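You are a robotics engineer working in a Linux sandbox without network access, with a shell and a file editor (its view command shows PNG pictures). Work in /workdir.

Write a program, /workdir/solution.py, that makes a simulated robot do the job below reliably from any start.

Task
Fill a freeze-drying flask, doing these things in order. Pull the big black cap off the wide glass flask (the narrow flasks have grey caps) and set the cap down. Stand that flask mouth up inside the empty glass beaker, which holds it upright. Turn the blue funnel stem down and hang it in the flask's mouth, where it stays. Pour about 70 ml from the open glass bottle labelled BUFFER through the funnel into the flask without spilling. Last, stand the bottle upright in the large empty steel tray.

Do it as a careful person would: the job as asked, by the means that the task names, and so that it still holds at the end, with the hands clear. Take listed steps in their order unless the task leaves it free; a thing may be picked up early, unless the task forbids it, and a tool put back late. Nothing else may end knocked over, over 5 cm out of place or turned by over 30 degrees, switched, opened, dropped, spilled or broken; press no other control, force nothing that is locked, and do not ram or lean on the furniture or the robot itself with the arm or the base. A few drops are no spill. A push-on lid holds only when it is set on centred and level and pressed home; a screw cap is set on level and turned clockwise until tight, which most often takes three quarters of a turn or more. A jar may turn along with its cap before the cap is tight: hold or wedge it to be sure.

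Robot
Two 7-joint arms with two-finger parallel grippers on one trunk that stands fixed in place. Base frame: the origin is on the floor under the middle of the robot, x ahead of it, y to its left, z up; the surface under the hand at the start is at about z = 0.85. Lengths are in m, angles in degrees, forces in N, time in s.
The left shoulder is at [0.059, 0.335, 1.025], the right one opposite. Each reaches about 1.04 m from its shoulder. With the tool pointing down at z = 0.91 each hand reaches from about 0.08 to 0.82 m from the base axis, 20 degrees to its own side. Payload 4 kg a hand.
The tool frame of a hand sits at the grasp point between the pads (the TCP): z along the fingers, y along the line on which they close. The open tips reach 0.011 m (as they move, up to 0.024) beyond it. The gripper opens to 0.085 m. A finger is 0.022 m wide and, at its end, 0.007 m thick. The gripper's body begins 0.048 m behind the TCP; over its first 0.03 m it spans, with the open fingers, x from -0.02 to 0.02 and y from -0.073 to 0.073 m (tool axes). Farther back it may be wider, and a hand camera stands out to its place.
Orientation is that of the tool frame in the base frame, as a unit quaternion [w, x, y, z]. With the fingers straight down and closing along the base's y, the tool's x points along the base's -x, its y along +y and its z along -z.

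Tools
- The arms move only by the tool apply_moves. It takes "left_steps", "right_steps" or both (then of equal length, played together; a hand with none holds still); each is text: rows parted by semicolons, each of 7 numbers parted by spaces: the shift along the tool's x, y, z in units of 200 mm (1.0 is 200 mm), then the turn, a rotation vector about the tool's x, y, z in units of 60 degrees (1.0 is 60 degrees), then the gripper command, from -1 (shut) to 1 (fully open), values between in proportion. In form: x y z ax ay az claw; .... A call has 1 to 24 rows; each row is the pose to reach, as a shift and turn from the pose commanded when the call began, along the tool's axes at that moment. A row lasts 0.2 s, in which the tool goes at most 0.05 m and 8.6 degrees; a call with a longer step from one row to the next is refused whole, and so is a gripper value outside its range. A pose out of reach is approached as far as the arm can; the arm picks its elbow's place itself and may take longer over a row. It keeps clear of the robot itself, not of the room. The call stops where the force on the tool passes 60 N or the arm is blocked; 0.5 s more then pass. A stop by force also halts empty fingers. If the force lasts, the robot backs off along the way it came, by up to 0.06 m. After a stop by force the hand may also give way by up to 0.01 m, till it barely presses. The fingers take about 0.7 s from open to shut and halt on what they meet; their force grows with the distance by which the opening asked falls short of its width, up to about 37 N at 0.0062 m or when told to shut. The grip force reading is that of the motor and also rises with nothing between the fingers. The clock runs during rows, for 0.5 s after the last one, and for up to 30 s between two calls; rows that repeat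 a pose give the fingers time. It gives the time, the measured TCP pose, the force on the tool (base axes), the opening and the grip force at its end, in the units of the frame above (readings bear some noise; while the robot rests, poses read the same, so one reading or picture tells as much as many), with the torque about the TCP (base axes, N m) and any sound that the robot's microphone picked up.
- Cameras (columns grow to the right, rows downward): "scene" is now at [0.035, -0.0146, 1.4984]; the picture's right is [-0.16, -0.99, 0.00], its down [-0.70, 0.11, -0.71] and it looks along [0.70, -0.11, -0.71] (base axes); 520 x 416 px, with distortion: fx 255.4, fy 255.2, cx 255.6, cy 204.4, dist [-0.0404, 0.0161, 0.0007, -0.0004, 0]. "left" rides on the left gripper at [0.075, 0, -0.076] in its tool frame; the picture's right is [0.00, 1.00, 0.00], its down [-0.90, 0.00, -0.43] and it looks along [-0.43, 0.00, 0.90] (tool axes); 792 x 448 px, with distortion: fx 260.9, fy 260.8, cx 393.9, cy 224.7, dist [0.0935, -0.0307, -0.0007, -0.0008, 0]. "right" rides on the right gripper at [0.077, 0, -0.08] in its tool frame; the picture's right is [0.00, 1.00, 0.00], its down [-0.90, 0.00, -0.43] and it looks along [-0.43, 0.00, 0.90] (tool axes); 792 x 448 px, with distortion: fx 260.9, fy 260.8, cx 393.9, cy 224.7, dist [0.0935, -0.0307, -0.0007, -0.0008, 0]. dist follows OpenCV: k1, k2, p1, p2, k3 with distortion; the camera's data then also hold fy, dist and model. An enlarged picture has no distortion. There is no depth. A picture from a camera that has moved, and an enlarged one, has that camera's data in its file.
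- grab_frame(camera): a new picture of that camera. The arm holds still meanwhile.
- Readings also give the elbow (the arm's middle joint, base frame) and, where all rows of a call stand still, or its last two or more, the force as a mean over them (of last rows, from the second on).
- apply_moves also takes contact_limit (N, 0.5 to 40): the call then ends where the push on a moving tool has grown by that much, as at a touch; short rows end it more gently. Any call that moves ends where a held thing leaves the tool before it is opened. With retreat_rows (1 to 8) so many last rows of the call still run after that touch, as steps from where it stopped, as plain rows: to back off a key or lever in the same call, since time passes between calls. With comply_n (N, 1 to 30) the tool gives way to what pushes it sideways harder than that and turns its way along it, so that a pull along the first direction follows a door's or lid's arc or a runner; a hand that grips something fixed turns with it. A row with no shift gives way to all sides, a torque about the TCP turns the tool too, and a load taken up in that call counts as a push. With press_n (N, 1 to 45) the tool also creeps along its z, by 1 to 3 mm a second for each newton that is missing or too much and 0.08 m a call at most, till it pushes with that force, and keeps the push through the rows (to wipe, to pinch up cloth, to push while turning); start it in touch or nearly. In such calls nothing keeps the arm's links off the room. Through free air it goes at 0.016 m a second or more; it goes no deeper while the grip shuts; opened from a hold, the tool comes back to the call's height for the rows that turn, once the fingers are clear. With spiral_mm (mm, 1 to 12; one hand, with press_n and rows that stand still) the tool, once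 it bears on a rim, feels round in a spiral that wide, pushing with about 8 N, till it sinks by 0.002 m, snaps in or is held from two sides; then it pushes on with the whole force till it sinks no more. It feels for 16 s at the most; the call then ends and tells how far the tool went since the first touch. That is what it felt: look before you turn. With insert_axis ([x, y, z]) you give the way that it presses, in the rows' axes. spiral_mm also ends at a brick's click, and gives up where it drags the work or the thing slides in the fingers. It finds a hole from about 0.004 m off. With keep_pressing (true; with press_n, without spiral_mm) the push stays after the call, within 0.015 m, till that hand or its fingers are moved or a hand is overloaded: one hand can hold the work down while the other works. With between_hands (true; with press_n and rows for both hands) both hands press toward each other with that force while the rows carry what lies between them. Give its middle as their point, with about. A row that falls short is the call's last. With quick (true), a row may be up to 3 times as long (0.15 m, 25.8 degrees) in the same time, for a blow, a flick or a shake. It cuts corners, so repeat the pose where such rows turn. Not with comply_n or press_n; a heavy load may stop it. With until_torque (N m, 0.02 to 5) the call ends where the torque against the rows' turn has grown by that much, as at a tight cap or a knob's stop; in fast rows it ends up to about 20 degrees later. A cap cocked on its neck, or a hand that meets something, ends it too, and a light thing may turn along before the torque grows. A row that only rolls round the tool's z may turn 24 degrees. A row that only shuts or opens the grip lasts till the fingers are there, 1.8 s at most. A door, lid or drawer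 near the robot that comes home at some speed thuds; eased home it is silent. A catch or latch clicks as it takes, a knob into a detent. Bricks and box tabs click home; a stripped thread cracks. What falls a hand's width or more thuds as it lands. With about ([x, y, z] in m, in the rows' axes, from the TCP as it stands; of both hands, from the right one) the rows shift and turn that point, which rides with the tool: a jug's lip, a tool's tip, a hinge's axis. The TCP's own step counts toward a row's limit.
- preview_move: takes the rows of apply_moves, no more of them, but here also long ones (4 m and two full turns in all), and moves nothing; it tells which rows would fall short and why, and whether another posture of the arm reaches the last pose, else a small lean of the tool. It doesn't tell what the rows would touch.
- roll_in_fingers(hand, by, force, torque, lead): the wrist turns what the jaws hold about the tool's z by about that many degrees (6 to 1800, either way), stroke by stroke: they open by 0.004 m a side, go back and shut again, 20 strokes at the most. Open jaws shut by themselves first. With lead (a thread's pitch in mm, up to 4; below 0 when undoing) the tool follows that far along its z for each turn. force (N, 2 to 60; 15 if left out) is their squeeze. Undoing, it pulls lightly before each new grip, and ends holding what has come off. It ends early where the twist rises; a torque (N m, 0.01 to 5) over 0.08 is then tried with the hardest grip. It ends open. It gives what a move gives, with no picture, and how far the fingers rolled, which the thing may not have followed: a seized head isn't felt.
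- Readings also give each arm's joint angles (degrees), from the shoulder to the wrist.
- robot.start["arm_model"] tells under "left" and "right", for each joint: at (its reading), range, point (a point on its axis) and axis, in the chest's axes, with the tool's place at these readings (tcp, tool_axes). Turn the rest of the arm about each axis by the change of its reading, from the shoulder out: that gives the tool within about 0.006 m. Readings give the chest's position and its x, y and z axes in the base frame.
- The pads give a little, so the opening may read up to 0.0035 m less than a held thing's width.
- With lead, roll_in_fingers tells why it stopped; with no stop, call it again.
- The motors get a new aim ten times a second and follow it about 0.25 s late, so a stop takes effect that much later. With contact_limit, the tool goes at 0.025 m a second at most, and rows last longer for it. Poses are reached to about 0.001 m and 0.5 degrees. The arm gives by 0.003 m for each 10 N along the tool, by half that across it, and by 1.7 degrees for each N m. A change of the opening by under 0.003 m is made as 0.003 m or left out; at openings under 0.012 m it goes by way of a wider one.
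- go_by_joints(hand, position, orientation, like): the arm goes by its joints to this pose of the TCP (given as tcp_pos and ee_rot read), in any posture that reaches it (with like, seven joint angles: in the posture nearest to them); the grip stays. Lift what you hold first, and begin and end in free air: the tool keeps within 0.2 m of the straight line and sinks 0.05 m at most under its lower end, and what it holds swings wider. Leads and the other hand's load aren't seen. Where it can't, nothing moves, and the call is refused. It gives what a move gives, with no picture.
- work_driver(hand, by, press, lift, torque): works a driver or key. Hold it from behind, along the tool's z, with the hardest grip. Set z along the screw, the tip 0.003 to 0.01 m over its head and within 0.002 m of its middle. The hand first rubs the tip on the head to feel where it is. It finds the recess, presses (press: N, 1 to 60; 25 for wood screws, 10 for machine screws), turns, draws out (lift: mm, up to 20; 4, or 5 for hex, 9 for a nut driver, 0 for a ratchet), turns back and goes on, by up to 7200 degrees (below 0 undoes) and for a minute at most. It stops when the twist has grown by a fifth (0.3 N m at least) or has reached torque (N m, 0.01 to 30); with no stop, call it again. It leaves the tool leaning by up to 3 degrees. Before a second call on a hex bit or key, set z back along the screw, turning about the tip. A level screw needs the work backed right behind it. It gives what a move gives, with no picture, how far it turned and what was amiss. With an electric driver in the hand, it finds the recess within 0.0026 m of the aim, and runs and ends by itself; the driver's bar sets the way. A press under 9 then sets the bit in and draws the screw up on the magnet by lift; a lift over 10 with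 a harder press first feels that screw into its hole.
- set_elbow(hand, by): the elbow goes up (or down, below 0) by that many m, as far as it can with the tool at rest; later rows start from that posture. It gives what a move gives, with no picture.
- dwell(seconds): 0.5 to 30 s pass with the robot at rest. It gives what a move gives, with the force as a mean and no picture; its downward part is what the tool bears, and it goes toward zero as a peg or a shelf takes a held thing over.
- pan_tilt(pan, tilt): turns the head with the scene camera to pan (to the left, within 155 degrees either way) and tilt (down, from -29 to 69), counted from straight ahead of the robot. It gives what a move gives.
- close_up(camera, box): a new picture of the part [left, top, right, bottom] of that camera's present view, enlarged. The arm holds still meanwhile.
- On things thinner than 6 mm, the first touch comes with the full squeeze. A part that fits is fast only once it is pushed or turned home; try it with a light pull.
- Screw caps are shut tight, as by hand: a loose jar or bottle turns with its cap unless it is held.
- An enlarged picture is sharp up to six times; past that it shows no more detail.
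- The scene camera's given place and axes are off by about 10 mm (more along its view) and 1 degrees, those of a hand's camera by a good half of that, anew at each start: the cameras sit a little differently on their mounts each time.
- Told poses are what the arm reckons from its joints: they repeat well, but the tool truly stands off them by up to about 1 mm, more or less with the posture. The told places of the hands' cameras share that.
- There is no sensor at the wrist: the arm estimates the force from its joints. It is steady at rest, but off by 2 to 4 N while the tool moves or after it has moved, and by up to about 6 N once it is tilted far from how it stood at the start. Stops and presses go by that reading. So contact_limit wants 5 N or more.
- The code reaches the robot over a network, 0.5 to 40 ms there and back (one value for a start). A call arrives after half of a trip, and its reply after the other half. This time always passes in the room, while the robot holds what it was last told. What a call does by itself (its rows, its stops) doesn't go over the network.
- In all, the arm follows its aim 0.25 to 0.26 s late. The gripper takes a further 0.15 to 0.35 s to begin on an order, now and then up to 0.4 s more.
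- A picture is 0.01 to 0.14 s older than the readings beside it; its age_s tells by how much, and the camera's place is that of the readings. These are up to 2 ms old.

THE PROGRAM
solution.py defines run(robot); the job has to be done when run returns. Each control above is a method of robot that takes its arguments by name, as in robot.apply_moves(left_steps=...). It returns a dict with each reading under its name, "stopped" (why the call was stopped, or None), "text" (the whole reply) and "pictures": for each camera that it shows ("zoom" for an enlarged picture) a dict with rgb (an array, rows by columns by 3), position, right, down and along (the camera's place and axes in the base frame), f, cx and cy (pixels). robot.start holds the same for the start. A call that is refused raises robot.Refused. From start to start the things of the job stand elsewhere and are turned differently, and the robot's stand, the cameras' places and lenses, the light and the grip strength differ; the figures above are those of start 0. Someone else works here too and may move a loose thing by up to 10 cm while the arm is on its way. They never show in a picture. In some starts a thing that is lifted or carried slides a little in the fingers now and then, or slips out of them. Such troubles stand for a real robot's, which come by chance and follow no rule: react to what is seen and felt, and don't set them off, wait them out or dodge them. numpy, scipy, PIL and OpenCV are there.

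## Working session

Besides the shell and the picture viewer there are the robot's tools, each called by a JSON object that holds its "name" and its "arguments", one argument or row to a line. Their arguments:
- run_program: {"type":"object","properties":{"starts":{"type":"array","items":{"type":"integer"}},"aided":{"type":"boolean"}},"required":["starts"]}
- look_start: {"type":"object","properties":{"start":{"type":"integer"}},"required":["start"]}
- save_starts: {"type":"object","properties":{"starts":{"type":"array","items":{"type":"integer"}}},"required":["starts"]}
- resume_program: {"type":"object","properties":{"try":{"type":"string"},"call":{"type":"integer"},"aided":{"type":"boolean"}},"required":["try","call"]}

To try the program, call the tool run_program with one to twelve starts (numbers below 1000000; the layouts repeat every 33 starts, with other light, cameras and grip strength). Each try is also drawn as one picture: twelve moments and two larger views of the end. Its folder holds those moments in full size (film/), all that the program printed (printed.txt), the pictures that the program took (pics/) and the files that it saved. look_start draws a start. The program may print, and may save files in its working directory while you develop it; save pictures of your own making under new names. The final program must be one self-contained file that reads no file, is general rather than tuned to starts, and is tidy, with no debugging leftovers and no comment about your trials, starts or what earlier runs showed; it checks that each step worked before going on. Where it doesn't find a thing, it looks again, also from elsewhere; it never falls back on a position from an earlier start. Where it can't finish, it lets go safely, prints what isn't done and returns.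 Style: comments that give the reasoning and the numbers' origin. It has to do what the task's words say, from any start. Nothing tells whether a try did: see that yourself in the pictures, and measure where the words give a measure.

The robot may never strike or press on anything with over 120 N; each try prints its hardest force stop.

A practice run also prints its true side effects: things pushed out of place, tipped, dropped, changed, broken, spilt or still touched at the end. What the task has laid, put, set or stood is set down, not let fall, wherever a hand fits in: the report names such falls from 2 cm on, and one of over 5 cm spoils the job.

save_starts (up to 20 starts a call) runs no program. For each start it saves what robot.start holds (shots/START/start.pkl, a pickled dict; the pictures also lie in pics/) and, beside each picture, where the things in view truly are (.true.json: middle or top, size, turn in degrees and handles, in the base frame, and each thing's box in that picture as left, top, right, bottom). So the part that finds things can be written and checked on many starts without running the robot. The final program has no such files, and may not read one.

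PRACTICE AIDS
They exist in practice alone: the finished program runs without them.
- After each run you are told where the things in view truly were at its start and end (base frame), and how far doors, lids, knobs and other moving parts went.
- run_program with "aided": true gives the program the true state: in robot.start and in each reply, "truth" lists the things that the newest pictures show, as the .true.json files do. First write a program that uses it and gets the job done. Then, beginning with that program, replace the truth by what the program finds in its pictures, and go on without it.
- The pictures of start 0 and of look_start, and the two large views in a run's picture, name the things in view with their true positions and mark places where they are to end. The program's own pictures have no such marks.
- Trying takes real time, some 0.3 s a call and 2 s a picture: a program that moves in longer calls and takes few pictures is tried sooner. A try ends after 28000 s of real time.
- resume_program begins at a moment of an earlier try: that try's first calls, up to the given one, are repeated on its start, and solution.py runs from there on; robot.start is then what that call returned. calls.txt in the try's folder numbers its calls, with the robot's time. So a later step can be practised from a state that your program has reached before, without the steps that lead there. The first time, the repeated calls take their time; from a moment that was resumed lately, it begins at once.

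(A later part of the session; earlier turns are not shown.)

```bash
cd /workdir; sed -n 1,300p src/p6.py
```

```text
# ---------------------------------------------------------------- the amount in the flask

WANTED = 70.0
BORE = 0.0275                         # the flask's inner radius: its wall is 2 mm thick
# The bottle's wetted section is about 64 by 100 mm with its middle 65 mm from the lip, which
# gives 7.3 ml a degree; with liquid still on its way from the last step, up to 9 arrive.
ML_PER_DEGREE, MOST_PER_DEGREE = 7.3, 9.0


def flask_volume(height):
    """The ml in the flask at a level over its foot: its bottom takes 3.5 mm and its rounding 8.6 ml."""
    return math.pi * BORE ** 2 * (height - 0.0035) * 1e6 - 8.6


def read_flask(before, now, foot):
    """The ml in the flask from two views from one place, or None where no level shows.

    In the difference of the pictures the liquid's surface is a disc, most often a dark one.  The
    level is where both its front and its back edge show; under 16 mm they are lost in the
    rounded bottom.
    """
    heights = np.arange(0.005, 0.07, 0.00025)
    facing = heading_of(before.eye - foot)
    arcs = BORE * np.array([[level(facing + side + a) for a in np.linspace(-55, 55, 51)] for side in (0, 180)])
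    discs, backs = [], []
    for aside in np.arange(-0.005, 0.0055, 0.001):    # the flask has this much play in the beaker
        edges = []
        for arc, sign in zip(arcs, (-1, 1)):
            points = foot + aside * level(facing + 90) + heights[:, None, None] * UP + arc
            change = now.sample('grey', now.pixels(points)) - before.sample('grey', before.pixels(points))
            step = sign * 6.25 * gaussian_filter(change, (2.5, 2), order=(1, 0))
            # An edge has to show along 70 % of the arc, which glints, drops and shadows do not.
            edges.append(np.percentile(maximum_filter1d(np.maximum(step, -0.7 * step), 5, axis=0), 30, axis=1))
        # The meniscus lifts the back edge by up to 3 mm.
        discs.append(np.sqrt(gaussian_filter1d(edges[0], 2) * maximum_filter1d(edges[1], 25)))
        backs.append(edges[1])
    disc = np.max(discs, 0) * (heights > 0.016)
    if disc.max() < 0.055:            # twice what grain and shadows give in a dry flask
        return None
    # The liquid bends and mirrors other lines, but from 5 mm over its level on nothing has changed.
    over = np.maximum.accumulate(np.max(backs, 0)[::-1])[::-1]
    height = heights[np.argmax(np.where(disc > 0.045, disc, -1)[:-20] - over[20:])]
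    # The 4 mm of glass in front, of index 1.47, make the edge seem lower than it is.
    down = math.radians(90 - angle_between(before.eye - foot - UP * height, UP))
    return flask_volume(height + 0.004 * (math.tan(down) - math.tan(math.asin(math.sin(down) / 1.47))))


def stem_stays(before, now):
    """Whether the funnel's blue stem is where it was, in two views from one place."""
    stem = cv2.GaussianBlur(before.layers['blue'], (0, 0), 3) > np.median(before.layers['blue']) + 0.25
    return not stem.any() or np.mean(now.layers['blue'][stem] > np.median(now.layers['blue']) + 0.12) > 0.5


# ---------------------------------------------------------------- the job

TRIES = 8                             # for each step
FUNNEL_SEAT = 0.055                   # the hung funnel's rim stands this far over the flask's
SPARE_SPOTS = dict.fromkeys(itertools.product((0.4, 0.48), (-0.45, -0.3, -0.15, 0, 0.15, 0.3, 0.45)), 0)
MOST_TILT = 108                       # beyond this, only some 6 ml in the bottle's shoulder are left


def require(condition, otherwise):
    if not condition:
        raise Trouble(otherwise)


class Job(Cell):
    """The steps.  Each raises Trouble where a check fails, and can take up from where that left it."""

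    def __init__(self, robot):
        super().__init__(robot)
        self.tilt = 56.0                  # the farthest so far; up to 56 even a bottle three quarters full keeps all
        self.helper = None                # a hand that fetches something for the other
        self.levels = []                  # the readings of the flask, as (tilt, ml)

    def attempt(self, step, *arguments):
        """Do a step, and again after a trouble; tells whether it worked."""
        for self.troubles in range(TRIES):
            try:
                while self.doubted:
                    self.hunt(self.doubted.pop())
                if self.helper:
                    self.clear_hand(self.helper)
                    self.helper = None
                step(*arguments)
                return True
            except (Trouble, self.robot.Refused) as trouble:
                print(f'Trouble: {trouble}.')
        return False

    def pick(self, arm, thing, grasps):
        """Take a thing off the bench.

        `grasps` gives the ways to take it as it lies: their costs by key, the path for a key
        (a far look, a near look, the grasp), the opening to come with and the width to expect.
        """
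        def sits():                       # within half a pad's width of where it was gripped
            return self.gauge(arm, [self.look(arm)]) and np.linalg.norm((arm.hold @ inverse(hold))[:3, 3]) < 0.012

        choices, path, opening, width = grasps()
        self.park(self.other(arm))
        key = arm.reach(choices, lambda key: [*path(key), moved(path(key)[2], UP * 0.14)],
                        self.room(arm, thing, clutter=self.clutter.distance(thing.middle) > 0.07), opening)
        arm.set_opening(opening)
        self.confirm(thing, [self.look(arm)])
        arm.slide(path(key)[1])
        self.confirm(thing, [self.look(arm)])
        _, near, grasp = path(key)
        if arm.slide(grasp, feel=8) and arm.grip(thing, width, thing.pose):
            hold, lay = arm.hold, thing.pose
            arm.shift(UP * 0.03, step=0.01)
            if sits():
                arm.rise()
                if sits():
                    return
            arm.slide(moved(grasp, -UP * 0.003), feel=5)      # put it back, to take it anew
            arm.release(opening)
            thing.pose = lay
        arm.slide(near)
        raise Trouble(f'the {arm.side} hand got no good hold of the {thing.name}')

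    def take(self, arm, thing, grasps):
        """Pick a thing up.  If it lies out of reach, either hand takes it as it can, to lay it better for the next try."""
        if thing.lost:
            self.hunt(thing)
        try:
            self.pick(arm, thing, grasps)
        except NoWay:
            helper = self.other(arm) if self.troubles % 2 else arm
            if self.troubles and not helper.load:
                self.helper = helper
                self.pick(helper, thing, grasps)
            raise

    def meet(self, grasp, opening, thing, width):
        """The right hand grips what the left holds.  `grasp` gives its pose and the way back from it."""
        left, right = self.left, self.right

        def path(_=None):
            T, back = grasp()
            return [moved(T, back * 0.13), moved(T, back * 0.06), T]

        # The hands' places to each other are fixed by design; the room must be clear.
        right.reach({0: 0}, path, ([bench_up_to(TALLEST), MAST, *self.furniture], []))
        right.set_opening(opening)
        if all(self.gauge(left, [self.look(left), self.look(right)]) and right.slide(path()[leg], feel=8)
               for leg in (1, 2)):
            if right.grip(thing, width, left.load.pose @ pose([0, 0, CAP_SEAT * (thing is self.cap)])):
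                return
        right.slide(path()[0])
        raise Trouble(f'the right hand could not take the {thing.name}')

    def aim(self, path, key, check, target):
        """From the path's first pose to its second, correcting for the goal and the hold as seen at both."""
        right, planned = self.right, path(key)[1]
        for _ in range(2):
            views = [self.look(self.left, target, 0.3), self.look(right)]
            check(views)
            require(self.gauge(right, views), f'the {right.load.name} is not seen in the hand')
            # A large correction needs a new plan.
            require(steps_between(planned, path(key)[1], 0.03, 12) == 1, f'the {right.load.name} has slid in the hand')
            right.slide(path(key)[1])

    def set_down(self, arm, T, play=0.01):
        """Lower the load till it touches; tells whether it did, and not over `play` above this pose."""
        free = arm.slide(moved(T, UP * (play + 0.002)), feel=6) and arm.slide(moved(T, -UP * 0.035), step=0.004, feel=5)
        return not free and (arm.pose - T)[2, 3] < play

    def still_there(self, thing):
        """A last look from the left hand, before the right one lets go over a thing."""
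        match = thing.settle(thing.pose, [self.look(self.left, thing.middle, 0.3)])
        near = np.linalg.norm(match.pose[:3, 3] - thing.place) < 0.012
        return match.cover[0] < 0.25 or (near and thing.glimpsed(match))

    def put_away(self, arm, spots=None):
        """Lay what a hand holds on a free one of the spots (x, y: cost), by default near the bench's edge."""
        thing, other = arm.load, self.other(arm)
        # In the way of lying in which the fingers come most nearly from above.
        rest = min((rest @ pose(axes=turn(UP, spin)) for rest in RESTS[thing.shape] for spin in range(0, 360, 15)),
                   key=lambda rest: (rest @ inverse(arm.hold))[2, 2])

        def path(key):
            T = pose([*key[0], 0], turn(UP, key[1])) @ rest @ inverse(arm.hold)
            return [moved(T, UP * 0.18), moved(T, UP * 0.08), T, moved(backed(T, 0.05), UP * 0.04)]

        choices = {(spot, spin): cost for spin in range(0, 360, 15) for spot, cost in (spots or SPARE_SPOTS).items()}
        if not spots:                     # where the other hand can take it from
            choices = {key: 5 * (len(postures(other.side, path(key)[0])) < 8) for key in choices}
            self.park(other)
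        key = arm.reach(choices, path, self.room(arm))
        self.confirm(None, [self.look(arm)])
        _, over, down, clear = path(key)
        arm.slide(over)
        # It may have slid in the fingers unseen, by as much as a pad is wide.
        require(self.set_down(arm, down, 0.022), f'the {thing.name} met something on its way down')
        arm.release(min(arm.gap + 0.025, 0.085))
        thing.rest = rest
        arm.slide(clear)
        if not thing.find([self.look(arm)], thing.pose):
            thing.lost = True
            self.hunt(thing)

    def clear_hand(self, arm):
        if arm.load:
            self.put_away(arm)
        self.park(arm)

    # ---- flask and cap

    def flask_grasps(self):
        def path(key):
            # Across the flask's middle, leaning back toward its foot for reach, so that the
            # camera looks at the cap.  Under 55 degrees the palm would meet the glass, and
            # rolled by over 15 the lower finger the bench.
            way, pitch, roll = key
            axes = turn(self.flask.axis, roll) @ tool(heading_of(self.flask.axis) + way, pitch)
            T = backed(pose(at(self.flask.pose, 0, 0, 0.06), axes), 0.007 if pitch < 60 or roll else 0.004)
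            return [backed(T, 0.18), backed(T, 0.07), T]

        # A hand that only fetches it may come from either end.
        keys = itertools.product((0, 180) if self.helper else (0,), (55, 60, 65, 70, 80, 90, 100), (0, -15, 15))
        # Open to 76 mm only: a narrow flask lies close beside it.
        return {key: abs(key[1] - 67) / 10 + abs(key[2]) for key in keys}, path, 0.076, 0.059

    def cap_grasps(self):
        """Across its skirt, however it lies, with the finger tips clear of the bench."""
        def path(key):
            T = pose(at(self.cap.pose, 0, 0, 0.01), tool(*key))
            T[2, 3] = max(T[2, 3], TABLE + 0.024)
            return [backed(T, 0.18), backed(T, 0.08), T]

        headings = heading_of(self.cap.axis) + np.arange(0, 360, 30)
        return {(heading, pitch): (90 - pitch) / 15 for heading in headings for pitch in (90, 70, 55)
                if abs(level(heading + 90) @ self.cap.axis) < 0.2}, path, 0.085, 0.069

    def present_flask(self):
        """Have the flask in the left hand in front of the trunk, its mouth 50 degrees up toward the right."""
        left = self.left
        if self.right.load is self.flask:
            self.put_away(self.right)
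        if left.load is not self.flask:
            self.take(left, self.flask, self.flask_grasps)
        left.go(pose([0.48, 0.05, 1.14], tool(-90, math.degrees(math.atan2(left.hold[0, 2], left.hold[2, 2])) - 50)))

    def on_flask(self, height, back):
        """The right hand's grasp at this height of the flask, 40 degrees off its axis.

        The camera then looks along the axis, and the hand can stand the load up at pitch 50.
        """
        axis = self.flask.axis
        over = unit(UP - axis * axis[2])
        fingers = -axis * math.cos(math.radians(40)) + over * math.sin(math.radians(40))
        return pose(at(self.flask.pose, 0, 0, height) - over * back, axes_of(fingers, UP))

    def pull_cap(self):
        left, right, flask, cap = self.left, self.right, self.flask, self.cap
        if flask.shape is FLASK:
            return
        self.present_flask()
        self.meet(lambda: (T := self.on_flask(0.155, 0), -T[:3, 2]), 0.06, cap, 0.036)
        seated, self.sounds = right.pose, ''
        with contextlib.suppress(Trouble):                    # what came of the pull is checked next
            right.shift(flask.axis * 0.036, step=0.004)       # the skirt overlaps the neck by 11 mm
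        flask.shape = FLASK
        if not (self.gauge(left, [self.look(left)]) or 'pop' in self.sounds):     # neither bare rim nor sound
            flask.shape = CAPPED_FLASK
            if right.load:
                right.slide(seated, feel=8)
            right.release(0.06)
            cap.pose, cap.lost = None, False
            right.slide(backed(right.pose, 0.13))
            raise Trouble('the cap did not come off')
        right.shift(flask.axis * 0.05)

    def put_cap(self):
        """Stand the cap on the bare corner of the cardboard, far from the bottle, where the hand needs room."""
        if not self.right.load and self.troubles < TRIES // 2:
            self.take(self.right, self.cap, self.cap_grasps)
        if self.right.load:
            spots = (at(self.sheet.pose, x, y, 0)[:2] for x in (0.06, 0.11, 0.16, 0.21) for y in (0.07, 0.13, 0.19))
            self.put_away(self.right, {tuple(spot): -min(np.linalg.norm(spot - self.bottle.place[:2]), 0.3) / 0.05
                                       for spot in spots})
        else:
            print('The cap could not be picked up again; it stays where it fell.')

    def stand_flask(self):
        left, right, flask, beaker = self.left, self.right, self.flask, self.beaker

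        def path(heading):
            T = right.placing(beaker.place + UP * 0.004, heading)     # the beaker's bottom is 4 mm thick
            return [moved(T, UP * 0.17), moved(T, UP * 0.11), T]

        if flask.lost and self.over_beaker(flask) and self.make_sure(self.see_flask, beaker.place + UP * 0.1):
            flask.base, flask.lost = beaker, False
        if flask.base is not beaker:
            if right.load is not flask or self.troubles == TRIES // 2:        # halfway, with a fresh grip
                self.present_flask()
                # By the neck alone: pads that touch its shoulder squeeze the flask out.
```

```bash
cd /workdir; sed -n 300,560p src/p6.py; cat src/dev.py; cat mkfault.py
```

```text
                # By the neck alone: pads that touch its shoulder squeeze the flask out.
                self.meet(lambda: (self.on_flask(0.1285, 0.004), flask.axis), 0.075, flask, 0.052)
            if left.load:
                left.release()
                left.slide(backed(left.pose, 0.15))
            self.park(left)
            # The flask may swing between the pads.  With the right hand heading forward, the left
            # camera can see that from the side.
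            heading = right.reach({h: abs(h - 15) / 25 for h in range(-30, 151, 15)}, path, self.room(right, beaker))
            self.watch(left, beaker.place + UP * 0.11, 30, heading)
            self.aim(path, heading, lambda views: self.confirm(beaker, views), beaker.place + UP * 0.14)
            require(self.set_down(right, path(heading)[2]) and self.still_there(beaker),
                    'the flask did not go into the beaker')
            right.release(0.075)
            flask.base = beaker
            right.shift(UP * 0.08)
        require(self.make_sure(self.see_flask, beaker.place + UP * 0.1), 'the flask is not seen in the beaker')

    def over_beaker(self, thing):
        return np.linalg.norm((thing.place - self.beaker.place)[:2]) < 0.03

    def see_flask(self, views):
        """Update the beaker and the flask that stands in it; tells whether the flask is there."""
        beaker, flask = self.beaker, self.flask
        if not beaker.find(views, beaker.pose):
            return False
        # Only its rim is clear of the beaker's glass.
        match = fit(FLASK.parts[:1], pose(beaker.place + UP * 0.004), [view.of(flask) for view in views],
                    [0.003, 0.003, 0.0005, 0, 0, 0])
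        if flask.seen(match):
            flask.pose = match.pose
        return flask.seen(match)

    # ---- funnel

    def on_wall(self, out, side=1):
        """The pinch of the funnel's wall on the side `out`, 6 mm in from the rim.

        Between the pads the wall comes to lie 32 degrees off the axis.
        """
        axis = self.funnel.axis
        out = unit(out - axis * (out @ axis))
        wall = axis * math.cos(math.radians(32)) - out * math.sin(math.radians(32))
        return pose(at(self.funnel.pose, 0, 0, 0.003) + out * 0.0555 + wall * 0.006,
                    axes_of(wall, side * np.cross(axis, out)))

    def funnel_grasps(self):
        """By the stem if it stands on its rim; else by its wall, which is high over whatever lies near."""
        funnel, tab = self.funnel, self.funnel.pose[:3, 0]

        def stem(key):
            T = pose(at(funnel.pose, 0, 0, 0.102), tool(*key))
            return [moved(T, UP * 0.18), moved(T, UP * 0.07), T]

        def wall(key):
            T = self.on_wall(turn(funnel.axis, key[0]) @ UP, key[1])
            return [backed(T, 0.18), backed(T, 0.07), T]

        if funnel.axis[2] > 0.7:
            # The right hand will pinch the wall on the side of the tool's +y: the tab must be elsewhere.
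            return {(heading, pitch): (90 - pitch) / 10 + 0.5 * (level(heading + 270) @ tab)
                    for heading in range(-180, 180, 15) for pitch in (90, 75, 60)
                    if angle_between(level(heading + 270), tab) > 60}, stem, 0.05, 0.018
        return {(spin, side): abs(spin) / 30 for spin in range(-60, 61, 15) for side in (1, -1)
                if angle_between(turn(funnel.axis, spin) @ UP, tab) > 40}, wall, 0.043, 0.008

    def pass_funnel(self):
        """Have the funnel in the right hand, pinched by its wall."""
        left, right, funnel = self.left, self.right, self.funnel
        if funnel.lost:
            self.hunt(funnel)
        if not (left.load or right.load):
            self.take(left if funnel.axis[2] > 0.7 else right, funnel, self.funnel_grasps)
        if not right.load:
            pitch = math.degrees(math.atan2(-left.hold[0, 2], -left.hold[2, 2]))      # that holds it level
            left.go(pose([0.52, 0.16, 1.17], tool(-70, pitch)))
            self.meet(lambda: (T := self.on_wall(np.cross(UP, funnel.axis)), -T[:3, 2]), 0.043, funnel, 0.008)
        if left.load:
            left.release(0.05)
            left.slide(backed(left.pose, 0.1))
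            self.gauge(right, [self.look(left), self.look(right)])
            left.slide(backed(left.pose, 0.05))

    def hang_funnel(self):
        left, right, funnel, flask, beaker = self.left, self.right, self.funnel, self.flask, self.beaker

        def path(heading):
            # It is let go 3 mm over its seat: pushed home, it would tip flask and beaker.
            T = right.placing(at(flask.pose, 0, 0, FLASK.height + FUNNEL_SEAT + 0.003), heading, -UP)
            return [moved(T, UP * 0.115), moved(T, UP * 0.08), T, backed(T, 0.06)]

        def check(views):
            self.confirm(beaker, views)
            require(self.see_flask(views), 'the flask is not seen in the beaker')

        if funnel.lost and self.over_beaker(funnel) and self.make_sure(self.see_funnel, beaker.place + UP * 0.13):
            return
        self.pass_funnel()
        self.park(left)
        heading = right.reach(dict.fromkeys(range(-90, 211, 15), 0), path, self.room(right, beaker, flask))
        self.watch(left, beaker.place + UP * 0.13, 30, heading)
        self.aim(path, heading, check, beaker.place + UP * 0.17)
        right.slide(path(heading)[2], feel=6)
        require((right.pose - path(heading)[2])[2, 3] < 0.005 and self.still_there(beaker),
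                'the funnel did not go into the flask')
        right.release(0.024)
        funnel.base = beaker
        right.slide(backed(right.pose, 0.06), step=0.01)
        if not self.make_sure(self.see_funnel, funnel.middle):
            funnel.base, funnel.lost = None, True
            raise Trouble('the funnel did not stay in the flask')

    def see_funnel(self, views):
        """Update the hung funnel; tells whether it sits in the flask's mouth."""
        funnel, mouth = self.funnel, at(self.flask.pose, 0, 0, FLASK.height)
        seated = pose(mouth + UP * FUNNEL_SEAT, axes_of(-UP, funnel.pose[:3, 0]))
        match = max((funnel.fit(T, views, [0.003, 0.003, 0.003, 5, 5, 0], pose(mouth)) for T in (funnel.pose, seated)),
                    key=lambda match: match.merit)
        if not funnel.seen(match, 0.8) or np.linalg.norm(at(match.pose, 0, 0, FUNNEL_SEAT) - mouth) > 0.014:
            return False
        funnel.adopt(match.pose, views)
        funnel.base, funnel.lost = self.beaker, False
        return True

    # ---- bottle

    def bottle_grasps(self):
        def path(key):
            # At 62 mm, just over the middle of its weight, from where the camera sees its rim; and
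            # a little short of its axis, for the palm's sake.
            back = level(key[0])
            T = pose(at(self.bottle.pose, 0, 0, 0.062) - 0.003 * back, tool(*key))
            return [moved(T, UP * 0.15 - back * 0.11), moved(T, UP * 0.04 - back * 0.075), T]

        return ({(heading, pitch): (pitch - 24) / 8 for heading in range(-75, 166, 15) for pitch in (24, 30, 36)},
                path, 0.085, 0.07)

    def take_bottle(self):
        if self.right.load is not self.bottle:
            self.take(self.right, self.bottle, self.bottle_grasps)

    def pouring(self, key, tilt):
        """The tool pose that has the bottle tilted over the funnel.

        `key` holds the fingers' heading, the way of the tilt from there, and extra height.  The lip
        closes in on the funnel as the bottle's belly swings up; the stream's arc takes up the last 18 mm.
        """
        heading, toward, extra = key
        way = level(heading + toward)
        lip = (self.funnel.place - way * np.interp(tilt, [0, 30, 50, 70], [0.115, 0.07, 0.025, 0.018])
               + UP * (extra + np.interp(tilt, [0, 30, 50, 70, 85, 100], [0.125, 0.09, 0.064, 0.04, 0.026, 0.02])))
        upright = self.right.placing(-UP * BOTTLE.height - way * 0.0185, heading)
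        return pose(lip, turn(np.cross(UP, way), tilt)) @ upright

    def pour(self):
        left, right = self.left, self.right

        def path(key):
            return [self.pouring(key, tilt) for tilt in (0, 30, 50, 70, 85, MOST_TILT)]

        def check():
            views = [self.look(left), self.look(right)]
            self.confirm(self.beaker, views)
            require(self.see_funnel(views), 'the funnel is not seen in the flask')
            require(self.gauge(right, views), 'the bottle is not seen in the hand')

        if min(self.amounts()) > WANTED - 6:          # a trouble came when it was all but done
            return
        require(self.tilt < MOST_TILT, f'the bottle gave only about {self.amounts()[-1]:.0f} ml')
        self.take_bottle()
        self.park(left)
        key = right.reach({(h, t, e): e / 0.01 + (90 - abs(t)) / 50 for h in range(-15, 151, 15)
                           for t in (90, 65, -65, -90) for e in (0, 0.01)}, path, self.room(right))
        self.watch(left, self.flask.place + UP * 0.03, 26)
        check()
        try:
            right.slide(*path(key)[:3], degrees=4)
            check()
            self.dose(key)
        finally:
            # Back slowly at first, so that the stream breaks off over the funnel.
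            tilt = angle_between(self.bottle.axis, UP)
            if right.load and tilt > 10:
                right.slide(self.pouring(key, tilt - 8), degrees=1.5)
                right.slide(*(self.pouring(key, t) for t in (85, 70, 50, 30, 0) if t < tilt - 8), degrees=4)

    def amounts(self):
        """What is in the flask by each of the last two readings, with what the bottle has given since."""
        return ([0, 0] + [ml + ML_PER_DEGREE * (self.tilt - tilt) for tilt, ml in self.levels])[-2:]

    def dose(self, key):
        """Tilt on in steps, each too small to overshoot, and read the flask after each.

        No single reading is trusted: the higher of the last two sets the step, and both must say enough.
        """
        left, right, foot = self.left, self.right, self.flask.place
        before = self.look(left, foot + UP * 0.035, 0.11)
        right.slide(*(self.pouring(key, t) for t in (70, 85, self.tilt - 2) if t <= self.tilt - 2), degrees=2)
        while self.amounts()[1] < WANTED - 2.5 or self.amounts()[0] < WANTED - 12:
            require(self.tilt < MOST_TILT, 'the bottle is empty')
            self.tilt += float(np.clip((WANTED - max(self.amounts())) / MOST_PER_DEGREE, 0.4, 3.0))
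            right.slide(self.pouring(key, self.tilt), degrees=1)
            # The stream takes some seconds to die down, which matters most near the end.
            self.note(self.robot.dwell(seconds=8 if self.levels else 4))
            now = self.look(left, foot + UP * 0.035, 0.11)
            require(stem_stays(before, now), 'the funnel has moved')
            amount = read_flask(before, now, foot)
            if amount is not None:
                self.levels.append((self.tilt, amount))

    def put_bottle(self):
        left, right, bottle, tray = self.left, self.right, self.bottle, self.tray

        def path(heading):
            T = right.placing(tray.place + UP * 0.001, heading)
            return [moved(T, UP * 0.18), moved(T, UP * 0.045), T, moved(T, UP * 0.04 - level(heading) * 0.075)]

        def stands_in_tray(views):
            if not (bottle.find(views, bottle.pose) and tray.find(views, tray.pose)):
                return False
            # The tray's floor is 190 by 110 mm, and the bottle 70 mm wide.
            return (abs(at(inverse(tray.pose), *bottle.place)[:2]) < [0.062, 0.022]).all()

        self.take_bottle()
        self.park(left)
        heading = right.reach(dict.fromkeys(range(-75, 166, 15), 0), path, self.room(right, tray))
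        self.watch(left, tray.place, 45, heading)
        self.aim(path, heading, lambda views: self.confirm(tray, views[:1]), tray.place + UP * 0.06)
        require(self.set_down(right, path(heading)[2]) and self.still_there(tray), 'the bottle missed the tray')
        right.release()
        right.slide(path(heading)[3], step=0.01)
        require(self.make_sure(stands_in_tray, tray.place), 'the bottle does not stand well in the tray')


def run(robot):
    job = Job(robot)
    steps = [(job.survey, 'finding the things'), (job.pull_cap, 'pulling the cap off'),
             (job.put_cap, 'setting the cap down'), (job.stand_flask, 'standing the flask in the beaker'),
             (job.hang_funnel, 'hanging the funnel in the flask'), (job.pour, 'pouring 70 ml'),
             (job.put_bottle, 'standing the bottle in the tray')]
    while steps and job.attempt(steps[0][0]):
        del steps[0]
    job.doubted.clear()
    for arm in (job.right, job.left):
        if not job.attempt(job.clear_hand, arm):
            print(f'The {arm.side} hand could not be taken clear.')
    if steps:
        print('Not done:', '; '.join(name for _, name in steps))
    else:
        print(f'Done; the flask holds about {job.amounts()[-1]:.0f} ml.')


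# ---- development wrapper (not part of the final program)
import pickle as _pickle, time as _time, traceback as _tb
np.set_printoptions(precision=4, suppress=True, linewidth=200)
_LOG = []
_TRUTH = {}; _REF = []
class _Spy:
    def __init__(s, robot): s._r = robot; s.last = robot.start; s._t(robot.start)
    def _t(s, r):
        for t in r.get('truth') or []:
            if 'centre' in t: _TRUTH[t['name']] = t
    def __getattr__(s, k):
        f = getattr(s._r, k)
        if k in ('start', 'Refused'): return f
        def g(**kw):
            try: r = f(**kw)
            except s._r.Refused as e:
                _REF.append(dict(n=len(_LOG), joints=s.last.get(kw.get('hand', 'left') + '_joint angles'), why=str(e), **kw)); k == 'go_by_joints' or print('  REFUSED', k, str(e)[:150]); raise
            s._t(r)
            if 'left_tcp_pos' in r: s.last = r
            _LOG.append(dict(call=k, kw=kw, reply={a: b for a, b in r.items() if a not in ('pictures', 'arm_model')},
                             pictures={a: {x: (cv2.imencode('.png', y)[1] if x == 'rgb' else y) for x, y in b.items()} for a, b in (r.get('pictures') or {}).items()}))
            if r.get('stopped') and 'contact_limit' not in kw: print('  STOPPED', len(_LOG), k, r['stopped'])
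            if r.get('heard') not in (None, '', 'pop'): print('  heard', len(_LOG), r['heard'])
            return r
        return g
_run = run
def run(robot):
    t0 = _time.time(); c0 = _time.process_time()
    try: _run(_Spy(robot))
    except Exception: print(_tb.format_exc()[-1500:])
    finally:
        _LOG[0].update(refused=_REF, start=robot.start)
        _pickle.dump(_LOG, open('log.pkl', 'wb')); print('real %.0f cpu %.0f calls %d refused %d' % (_time.time() - t0, _time.process_time() - c0, len(_LOG), len(_REF)))
_FITS = []
_fit, _look = fit, Cell.look
_NAMES = {id(v.parts[0]): k for k, v in list(globals().items()) if isinstance(v, Shape)}
def fit(parts, T, views, *a, **k):
    m = _fit(parts, T, views, *a, **k)
    if 0 < len(views) < 6 and id(parts[0]) in _NAMES:
        import sys
        _FITS.append(dict(n=len(_LOG), name=_NAMES[id(parts[0])], nparts=len(parts), by='<'.join(sys._getframe(k).f_code.co_name[:7] for k in (2, 3, 4)), T0=T, T=m.pose, scores=m.scores, cover=m.cover, views=[v.call for v in views]))
    return m
def _looked(self, arm, *a, **k):
    v = _look(self, arm, *a, **k); v.call = len(_LOG); _LOG[-1]['mounts'] = dict(left=self.left.mount, right=self.right.mount); _LOG[0]['fits'] = _FITS
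    return v
Cell.look = _looked

def _trace(cls, name):
    f = getattr(cls, name)
    def g(self, *a, **k):
        r = f(self, *a, **k)
        if not r and r is not None or name == 'hunt': print(f'  [{len(_LOG)} {name} {getattr(a[0], "name", getattr(a[0], "side", "")) if a else ""} {r}]', end='')
        return r
    setattr(cls, name, g)
for _n in ('hunt', 'make_sure', 'gauge', 'set_down', 'still_there', 'see_flask', 'see_funnel'): _trace(Job, _n)
_trace(Arm, 'grip')

_init = Trouble.__init__
def _ti(self, m): _init(self, f'{m} @{len(_LOG)}')
Trouble.__init__ = _ti
_read = read_flask
def read_flask(*a):
    r = _read(*a)
    if r is not None: print('%d:%.0f' % (len(_LOG), r), end=' ')
    return r
"""python mkfault.py 0:AGJ 1:BHE ... -> tmp/fault.py (development only)"""
import sys,pickle
plan={}
for a in sys.argv[1:]:
    n,f=a.split(':'); s=pickle.load(open(f'shots/{n}/start.pkl','rb')); plan[str([round(v,3) for v in s['left_tcp_pos']+s['right_tcp_pos']])]=f
open('tmp/fault.py','w').write(f'_PLAN={plan!r}\n'+'''
_F=set(); _R=np.random.default_rng(5)
_ji=Job.__init__
def _jinit(self,robot):
    global _R
    _ji(self,robot); s=robot.start; _F.update(_PLAN.get(str([round(v,3) for v in list(s['left_tcp_pos'])+list(s['right_tcp_pos'])]),'')); print('faults',sorted(_F)); _R=np.random.default_rng(int(s['left_tcp_pos'][0]*1e4))
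Job.__init__=_jinit
_rows=Arm.rows
def _frows(self,poses,**o):
    c=self.cell; t=self.load; z0=self.pose[2,3]; z1=poses[-1][2,3]; f=None
    if t is not None and t is not c.other(self).load and abs(z1-z0)>.04:
        low=lambda T:(carry(T@self.hold,t.shape.balls[:,:3])[:,2]-t.shape.balls[:,3]).min()-TABLE
        for k,(thing,side,up,h) in dict(A=(c.flask,'left',1,.09),a=(c.flask,'left',1,.14),B=(c.flask,'right',0,.06),C=(c.flask,'right',0,.13),D=(c.funnel,'right',0,.14),d=(c.funnel,'right',0,.09),E=(c.bottle,'right',0,.09),F=(c.funnel,'left',1,.12)).items():
            if k in _F and t is thing and self.side==side and (z1>z0)==bool(up) and min(low(self.pose),low(poses[-1]))<h<max(low(self.pose),low(poses[-1])): f=k; break
    if f is None: return _rows(self,poses,**o)
    _F.discard(f); n=1+int(np.argmin([abs(low(T)-h) for T in poses])); _rows(self,poses[:n],**o); print(f'  <fault {f} @{len(_LOG)}>',end='')
    self.load=None; self.opening=min(self.gap+.02,.085); _rows(self,[self.pose]*5); self.opening=0.0; self.load=t
    return _rows(self,[self.pose]*3)
Arm.rows=_frows
def _mislead(name,key,who,main):
    f=getattr(Job,name)
    def g(self,*a):
        if key in _F:
            _F.discard(key); ts=[getattr(self,w) for w in who]; t=ts[0]
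            if key=='I': self.take_bottle()
            for k in range(200):
                d=level(_R.uniform(0,360))*_R.uniform(.05,.1); p=t.place+d
                if p[0]>.34 and all(np.linalg.norm((o.place-p)[:2])>min(o.shape.radius,.09)+min(t.shape.radius,.09)+.02 for o in self.placed() if o not in ts) and min(b.distance(p+UP*.02) for b in self.furniture+([self.clutter] if t is not self.flask else []))>t.shape.radius+.01: break
            for t in ts: t.pose=moved(t.pose,d)
            print(f'  <fault {key} {d.round(3)} @{len(_LOG)}>',end='')
        return f(self,*a)
    setattr(Job,name,g)
for _a in (('stand_flask','G',['beaker']),('hang_funnel','H',['beaker','flask']),('pour','I',['beaker','flask','funnel']),('take_bottle','J',['bottle']),('put_bottle','K',['tray']),('pull_cap','L',['flask'])): _mislead(*_a,0)
''')
```

```bash
cd /workdir; cat runs/023_start1/printed.txt; echo; cat show.py | head -60; python show.py 023_start1 212 232
```

```text
faults ['E']
199:34 202:55 205:64 208:65 211:68   <fault E @221>Trouble: the bottle slipped out of the right hand @224.
Trouble: the bottle was not found @277.
Trouble: the bottle was not found @326.
Trouble: the left arm fell short of a pose @345.
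Trouble: the left arm fell short of a pose @346.
Trouble: the left arm fell short of a pose @347.
Trouble: the left arm fell short of a pose @348.
Trouble: the left arm fell short of a pose @349.
Trouble: the left arm fell short of a pose @350.
Trouble: the left arm fell short of a pose @351.
Trouble: the left arm fell short of a pose @352.
Trouble: the left arm fell short of a pose @353.
Trouble: the left arm fell short of a pose @354.
Trouble: the left arm fell short of a pose @355.
Trouble: the left arm fell short of a pose @356.
Trouble: the left arm fell short of a pose @357.
The left hand could not be taken clear.
Not done: standing the bottle in the tray
real 851 cpu 87 calls 357 refused 2

"""show.py run [from to]: list calls and fits;  show.py run -f i j k: overlay fits;  show.py run -p calls: pictures"""
from off import *
run=sys.argv[1]; run=run if '_' in run else os.path.basename(glob.glob(f'runs/{run}_*')[0])
L=pickle.load(open(f'runs/{run}/log.pkl','rb')); F=L[0].get('fits',[]); M=[e['mounts'] for e in L if 'mounts' in e]; M=M[-1] if M else None
TN={'FLASK':('wide glass flask',.0595),'CAPPED_FLASK':('wide glass flask',.0595),'CAP':('black flask cap',.027),'BEAKER':('lab beaker',.0475),'BOTTLE':('lab bottle',.068),'TRAY':('steel instrument tray',.011),'FUNNEL':('funnel',.0625)}
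a=sys.argv[2:]
if a and a[0] in('-f','-p'):
    size=int(os.environ.get('S',400)); ims=[]
    for i in map(int,a[1:]):
        if a[0]=='-p':
            v=load(run,M,[i])[0][0]; im=bgr(v); k=size*(1.0 if v.zoom else 2.0)/im.shape[1]; im=cv2.resize(im,None,fx=k,fy=k,interpolation=cv2.INTER_AREA if k<1 else cv2.INTER_CUBIC); cv2.putText(im,str(i),(3,13),0,.45,(0,255,255),1); ims.append(im); continue
        f=F[i]; sh=getattr(P,f['name'])
        for v in load(run,M,f['views'])[0]:
            px=[[v.pixels(carry(T,p.seen_from(at(inverse(T),*v.eye))[0])) for p in sh.parts[:f['nparts']]] for T in(f['T0'],f['T'])]
            allp=np.vstack(px[1]); H,W=v.rgb.shape[:2]; allp=np.clip(allp,0,[W,H]); c=(allp.max(0)+allp.min(0))/2; h=max((allp.max(0)-allp.min(0)).max()*.65,30); k=size/2/h
            A=np.array([[k,0,size/2-k*c[0]],[0,k,size/2-k*c[1]]]); im=cv2.warpAffine(bgr(v),A,(size,size),flags=cv2.INTER_CUBIC)
            if os.environ.get('G'): im=(255*(im/255)**float(os.environ['G'])).astype(np.uint8)
            for pp,col in zip(px,((0,0,255),(0,255,0))):
                q=np.vstack(pp); fr=v.sample('free',q[None])[0]>.99
                dots(im,q[fr]@A[:,:2].T+A[:,2],col,r=14 if col[1] else 8)
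                if col[1]: dots(im,q[~fr]@A[:,:2].T+A[:,2],(0,200,255),r=10)
            cv2.putText(im,f"f{i} c{v.call} {v.side} {f['scores'].round(2)}",(3,13),0,.45,(0,255,255),1); ims.append(im)
    grid(ims,min(len(ims),int(os.environ.get('C',4 if a[0]=='-f' else 2))))
else:
    lo,hi=(int(a[0]),int(a[1])) if len(a)>1 else (0,9999); only='-o' in a; truth={}
    for i,e in enumerate(L,1):
        r=e['reply']; kw=e['kw']
        for t in r.get('truth') or []:
            if 'centre' in t: truth[t['name']]=t
        if not lo<=i<=hi: continue
        if 'left_tcp_pos' in r and not only:
            s=kw.get('hand') or ('left' if 'left_steps' in kw else 'right')
            print(i,e['call'][:5],s[0],'t%.0f'%r['time'],np.round(r[s+'_tcp_pos'],3),'g%.4f'%r[s+'_finger_gap'],'F',np.round(r[s+'_force']).astype(int),r.get('stopped') and r['stopped'][:40] or '',r.get('heard') or '')
        mine=[(j,f) for j,f in enumerate(F) if f['n']==i]; groups={}
        for j,f in mine: groups.setdefault((f['name'],f['by']),[]).append((j,f))
        keep=[]
        for g in groups.values():
            if len(g)>3 and '-a' not in a: g=g[:1]*(len(g)>20)+g[-1:]*(len(g)==5)+sorted(g,key=lambda jf:-Match(None,jf[1]['scores'],jf[1]['cover']).merit)[:1+(len(g)>20)]
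            keep+=[j for j,_ in g]
        for j,f in mine:
            if j in keep:
                nm,z=TN.get(f['name'],('',0)); c=at(f['T'],0,0,z); d=(c-at(f['T0'],0,0,z))*1000
                err=np.round((c-truth[nm]['centre'])*1000,1) if nm in truth else ''
                print(f"   f{j}",f['name'],f['by'],f['views'],'s',f['scores'].round(2),'c',f['cover'].round(1),'d',d.round(1),'%.1f°'%angle_between(f['T'][:3,2],f['T0'][:3,2]),'err',err)
212 apply r t450 [0.512 0.035 1.084] g0.0676 F [ 1  5 -6]  
213 apply r t455 [0.554 0.038 1.087] g0.0676 F [ 2  3 -5]  
214 apply r t456 [0.556 0.038 1.089] g0.0676 F [ 3  3 -5]  
215 go_by l t461 [0.3  0.56 1.22] g0.0500 F [ 0 -2 -1]  
216 go_by r t464 [ 0.491 -0.334  1.093] g0.0676 F [ 0  5 -5]  
217 go_by l t469 [0.576 0.059 1.272] g0.0500 F [-1 -2  0]  
218 go_by l t473 [ 0.345 -0.18   1.051] g0.0500 F [ 0 -2  0]  
   f182 CAP fit<settle<confirm [219] s [0.48] c [1.] d [ 0.6  2.1 -0. ] 0.0° err [ 0.1  1.8 -0. ]
   f183 BEAKER fit<settle<confirm [219] s [0. 0.] c [0. 0.] d [0. 0. 0.] 0.0° err [-2.9 -0.9  0.5]
   f184 TRAY fit<settle<find [219] s [0.39 0.62] c [1. 1.] d [ 1.2  1.5 -0.2] 0.0° err [ 0.1  2.3 -0.2]
   f185 TRAY fit<settle<<genexp [219] s [0.36 0.61] c [1. 1.] d [-1.  -0.3 -0.2] 0.0° err [ 0.   2.5 -0.2]
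   f189 BOTTLE fit<<genexp<best_of [219, 220] s [0.28 0.29] c [1.  0.5] d [-0.9 -4.5 -5.5] 2.2° err [ 0.4 -1.2 -1.6]
   f190 BOTTLE fit<<genexp<best_of [219, 220] s [0.62 0.47] c [1.  0.7] d [-0.6 -2.  -5. ] 2.6° err [ 0.6  0.5 -0. ]
   f191 BOTTLE fit<<genexp<best_of [219, 220] s [0.63 0.5 ] c [1.  0.6] d [-0.3 -1.3 -5.8] 5.6° err [0.6 0.4 0.1]
221 apply r t475 [ 0.492 -0.331  1.006] g0.0676 F [ 2  5 -4]  
222 apply r t477 [ 0.492 -0.331  1.006] g0.0852 F [ 1  4 -2]  
223 apply r t479 [ 0.492 -0.331  1.006] g0.0000 F [ 1  4 -2]  
224 dwell r t481 [ 0.492 -0.331  1.006] g0.0000 F [ 1  4 -2]  
225 go_by l t484 [0.62  0.104 1.248] g0.0500 F [-2 -2  0]  
226 go_by l t488 [0.3  0.56 1.22] g0.0500 F [ 1 -2  0]  
227 apply r t489 [ 0.492 -0.331  1.042] g0.0000 F [ 0  4 -3]  
228 apply r t491 [ 0.492 -0.331  1.042] g0.0852 F [ 0  4 -3]  
229 go_by r t496 [ 0.774 -0.319  1.196] g0.0852 F [ 0  3 -2]  
230 go_by r t500 [ 0.639 -0.241  1.187] g0.0852 F [ 1  0 -1]  
231 go_by r t502 [ 0.442 -0.238  1.131] g0.0852 F [ 2 -1 -1]  
```

```bash
cd /workdir; python show.py 023_start1 335 360; ls runs/023_start1 runs/023_start1/film
```

```text
   f241 BOTTLE fit<settle<<genexp [331, 333, 335] s [0.13 0.48] c [3. 1.] d [ 8.3 10.2 -0.6] 0.6° err [-16.1  14.1  31.4]
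336 go_by r t770 [ 0.3  -0.56  1.22] g0.0852 F [-1  0 -1]  
337 apply l t771 [0.3  0.56 1.22] g0.0848 F [0 0 1]  
338 go_by l t773 [0.549 0.281 1.18 ] g0.0848 F [-1 -2 -1]  
339 go_by l t775 [ 0.465 -0.165  1.096] g0.0848 F [-1 -2  1]  
341 go_by l t780 [ 0.407 -0.396  1.159] g0.0848 F [-1 -2  1]  
342 go_by l t784 [ 0.294 -0.253  1.046] g0.0848 F [ 0 -2  0]  
344 apply l t785 [ 0.241 -0.233  1.089] g0.0848 F [ 0 -3  0]  
   f261 BOTTLE fit<settle<<genexp [340, 343] s [0.09 0.41] c [2. 1.] d [ 0.9 14.3  2.4] 5.9° err [-67.6  26.2  34.4]
345 apply l t786 [ 0.222 -0.226  1.102] g0.0848 F [-1 -2  0]  
346 apply l t787 [ 0.222 -0.226  1.102] g0.0848 F [-1 -2  0]  
347 apply l t788 [ 0.222 -0.226  1.102] g0.0848 F [-1 -2  0]  
348 apply l t788 [ 0.222 -0.226  1.102] g0.0848 F [-1 -2  0]  
349 apply l t789 [ 0.222 -0.226  1.102] g0.0848 F [-1 -2  0]  
350 apply l t790 [ 0.222 -0.226  1.102] g0.0848 F [-1 -2  0]  
351 apply l t790 [ 0.222 -0.226  1.102] g0.0848 F [-1 -2  0]  
352 apply l t791 [ 0.222 -0.226  1.102] g0.0848 F [-1 -2  0]  
353 apply l t792 [ 0.222 -0.226  1.102] g0.0848 F [-1 -2  0]  
354 apply l t793 [ 0.222 -0.226  1.102] g0.0848 F [-1 -2  0]  
355 apply l t793 [ 0.222 -0.226  1.102] g0.0848 F [-1 -2  0]  
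356 apply l t794 [ 0.222 -0.226  1.102] g0.0848 F [-1 -2  0]  
357 apply l t795 [ 0.222 -0.226  1.102] g0.0848 F [-1 -2  0]  
runs/023_start1:
calls.txt
film
film.png
log.pkl
pics
printed.txt
solution.py

runs/023_start1/film:
00_0s.png
01_27s.png
02_53s.png
03_107s.png
04_147s.png
05_183s.png
06_231s.png
07_293s.png
08_369s.png
09_527s.png
10_654s.png
11_795s.png
```

```bash
cd /workdir; cat runs/023_start11/printed.txt; python show.py 023_start11 185 215; cat runs/019_start18/printed.txt
```

```text
faults ['A', 'F']
  <fault A @41>  heard 42 thud
Trouble: the wide flask slipped out of the left hand @44.
  [53 hunt wide flask None]  STOPPED 77 apply_moves stopped in row 10 (right hand): the held thing left the tool; the commanded pose is now the measured one
  heard 77 pop, thud, thud
  [90 hunt black cap None]Trouble: the left hand got no good hold of the funnel @155.
  <fault F @166>  heard 167 thud
Trouble: the funnel slipped out of the left hand @169.
  [177 hunt funnel None]  STOPPED 206 go_by_joints stopped (right hand): the held thing left the tool; the commanded pose is now the measured one
  heard 206 thud
Trouble: the funnel slipped out of the right hand @207.
  [218 hunt funnel None]Trouble: the right arm has no clear way to where it is needed @218.
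327:26 330:53 333:63 336:66 339:69 Done; the flask holds about 69 ml.
real 874 cpu 105 calls 362 refused 4
185 apply l t412 [0.538 0.355 0.982] g0.0179 F [ 0  1 -2]  
   f447 FUNNEL fit<<genexp<best_of [186] s [0.57] c [0.7] d [ 4.2 -7.6  1.4] 5.7° err [-8.  -6.8  1.4]
   f448 FUNNEL fit<<genexp<best_of [186] s [0.57] c [0.7] d [ 0.7 -1.4  2. ] 0.9° err [-8.8 -5.4  1.7]
   f449 FUNNEL fit<<genexp<best_of [186] s [0.57] c [0.7] d [-2.   2.7  1.3] 9.3° err [-8.6 -6.   1.6]
187 apply l t414 [0.538 0.355 1.131] g0.0179 F [ 0  1 -1]  
   f450 FUNNEL fit<<genexp<best_of [188] s [0.59] c [0.7] d [ 3.5 -5.2 -0.3] 6.9° err [-6.8 -7.5  1. ]
   f451 FUNNEL fit<<genexp<best_of [188] s [0.59] c [0.7] d [ 0.2  0.3 -0.1] 0.3° err [-7.5 -6.6  1.4]
   f452 FUNNEL fit<<genexp<best_of [188] s [0.59] c [0.7] d [-2.7  5.3 -1. ] 7.6° err [-7.8 -6.1  1.5]
189 go_by l t418 [0.478 0.201 1.216] g0.0179 F [2 1 1]  
190 go_by l t421 [0.52 0.16 1.17] g0.0179 F [ 2 -2  2]  
191 go_by r t425 [ 0.476 -0.072  1.176] g0.0747 F [-1  0 -1]  
192 apply r t427 [ 0.476 -0.072  1.176] g0.0428 F [-1  0 -1]  
   f453 FUNNEL fit<<genexp<best_of [193, 194] s [0.53] c [1.4] d [ 0.4 -1.6  7.4] 6.3° err [-8.4 -4.6  4.5]
   f454 FUNNEL fit<<genexp<best_of [193, 194] s [0.58] c [1.3] d [ 0.2 -0.1 -1.5] 1.9° err [-8.8 -2.5  1. ]
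   f455 FUNNEL fit<<genexp<best_of [193, 194] s [0.58] c [1.3] d [ 0.7 -1.3 -6.8] 6.1° err [-8.8 -2.6  0.9]
195 apply r t431 [ 0.49  -0.003  1.178] g0.0428 F [-2  0 -2]  
   f456 FUNNEL fit<<genexp<best_of [196, 197] s [0.56] c [1.1] d [0.1 0.6 5.1] 8.2° err [-8.6 -2.3  0.6]
   f457 FUNNEL fit<<genexp<best_of [196, 197] s [0.56] c [1.1] d [ 0.2  0.1 -0.2] 0.3° err [-8.6 -2.4  0.7]
   f458 FUNNEL fit<<genexp<best_of [196, 197] s [0.56] c [1.1] d [ 0.4 -0.6 -5.5] 7.7° err [-8.8 -2.1  0.6]
198 apply r t434 [0.503 0.055 1.176] g0.0428 F [-3 -1 -2]  
199 apply r t436 [0.503 0.055 1.176] g0.0069 F [-2 -1 -3]  
200 apply l t438 [0.52 0.16 1.17] g0.0499 F [ 3 -4  0]  
201 apply l t439 [0.485 0.254 1.167] g0.0499 F [ 2 -3  2]  
   f459 FUNNEL fit<<genexp<best_of [202, 203] s [0.56] c [1.1] d [0.5 1.5 9. ] 8.4° err [-8.5 -2.2  0.9]
   f460 FUNNEL fit<<genexp<best_of [202, 203] s [0.56] c [1.1] d [ 0.5  0.5 -1.3] 1.8° err [-8.4 -2.1  0.9]
   f461 FUNNEL fit<<genexp<best_of [202, 203] s [0.56] c [1.1] d [  0.5   0.5 -11.4] 5.3° err [-8.7 -2.6  1.1]
204 apply l t441 [0.469 0.301 1.165] g0.0499 F [ 2 -2  3]  
205 go_by l t445 [0.3  0.56 1.22] g0.0499 F [ 0 -2 -1]  
206 go_by r t448 [0.473 0.075 1.13 ] g0.0000 F [-1 -1 -4] stopped (right hand): the held thing lef thud
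207 dwell r t450 [0.472 0.075 1.131] g0.0000 F [-2  1 -3]  
208 go_by r t452 [ 0.527 -0.29   1.163] g0.0000 F [-2  2 -2]  
209 go_by r t455 [ 0.3  -0.56  1.22] g0.0000 F [ 1  3 -5]  
210 apply l t456 [0.3  0.56 1.22] g0.0849 F [ 1 -1 -1]  
211 go_by l t461 [0.437 0.171 1.13 ] g0.0849 F [ 0  0 -1]  
213 go_by l t468 [0.464 0.018 1.13 ] g0.0849 F [-1  2  1]  
215 go_by l t473 [0.422 0.152 1.344] g0.0849 F [-1 -2  0]  
  STOPPED 129 go_by_joints stopped (right hand): the held thing left the tool; the commanded pose is now the measured one
  heard 129 thud
Trouble: the funnel slipped out of the right hand @130.
  [140 hunt funnel None]Trouble: the right arm has no clear way to where it is needed @140.
Trouble: the funnel is not where it was @169.
  [181 hunt funnel None]263:32 266:55 269:63 272:68 Done; the flask holds about 68 ml.
real 965 cpu 65 calls 297 refused 10
```

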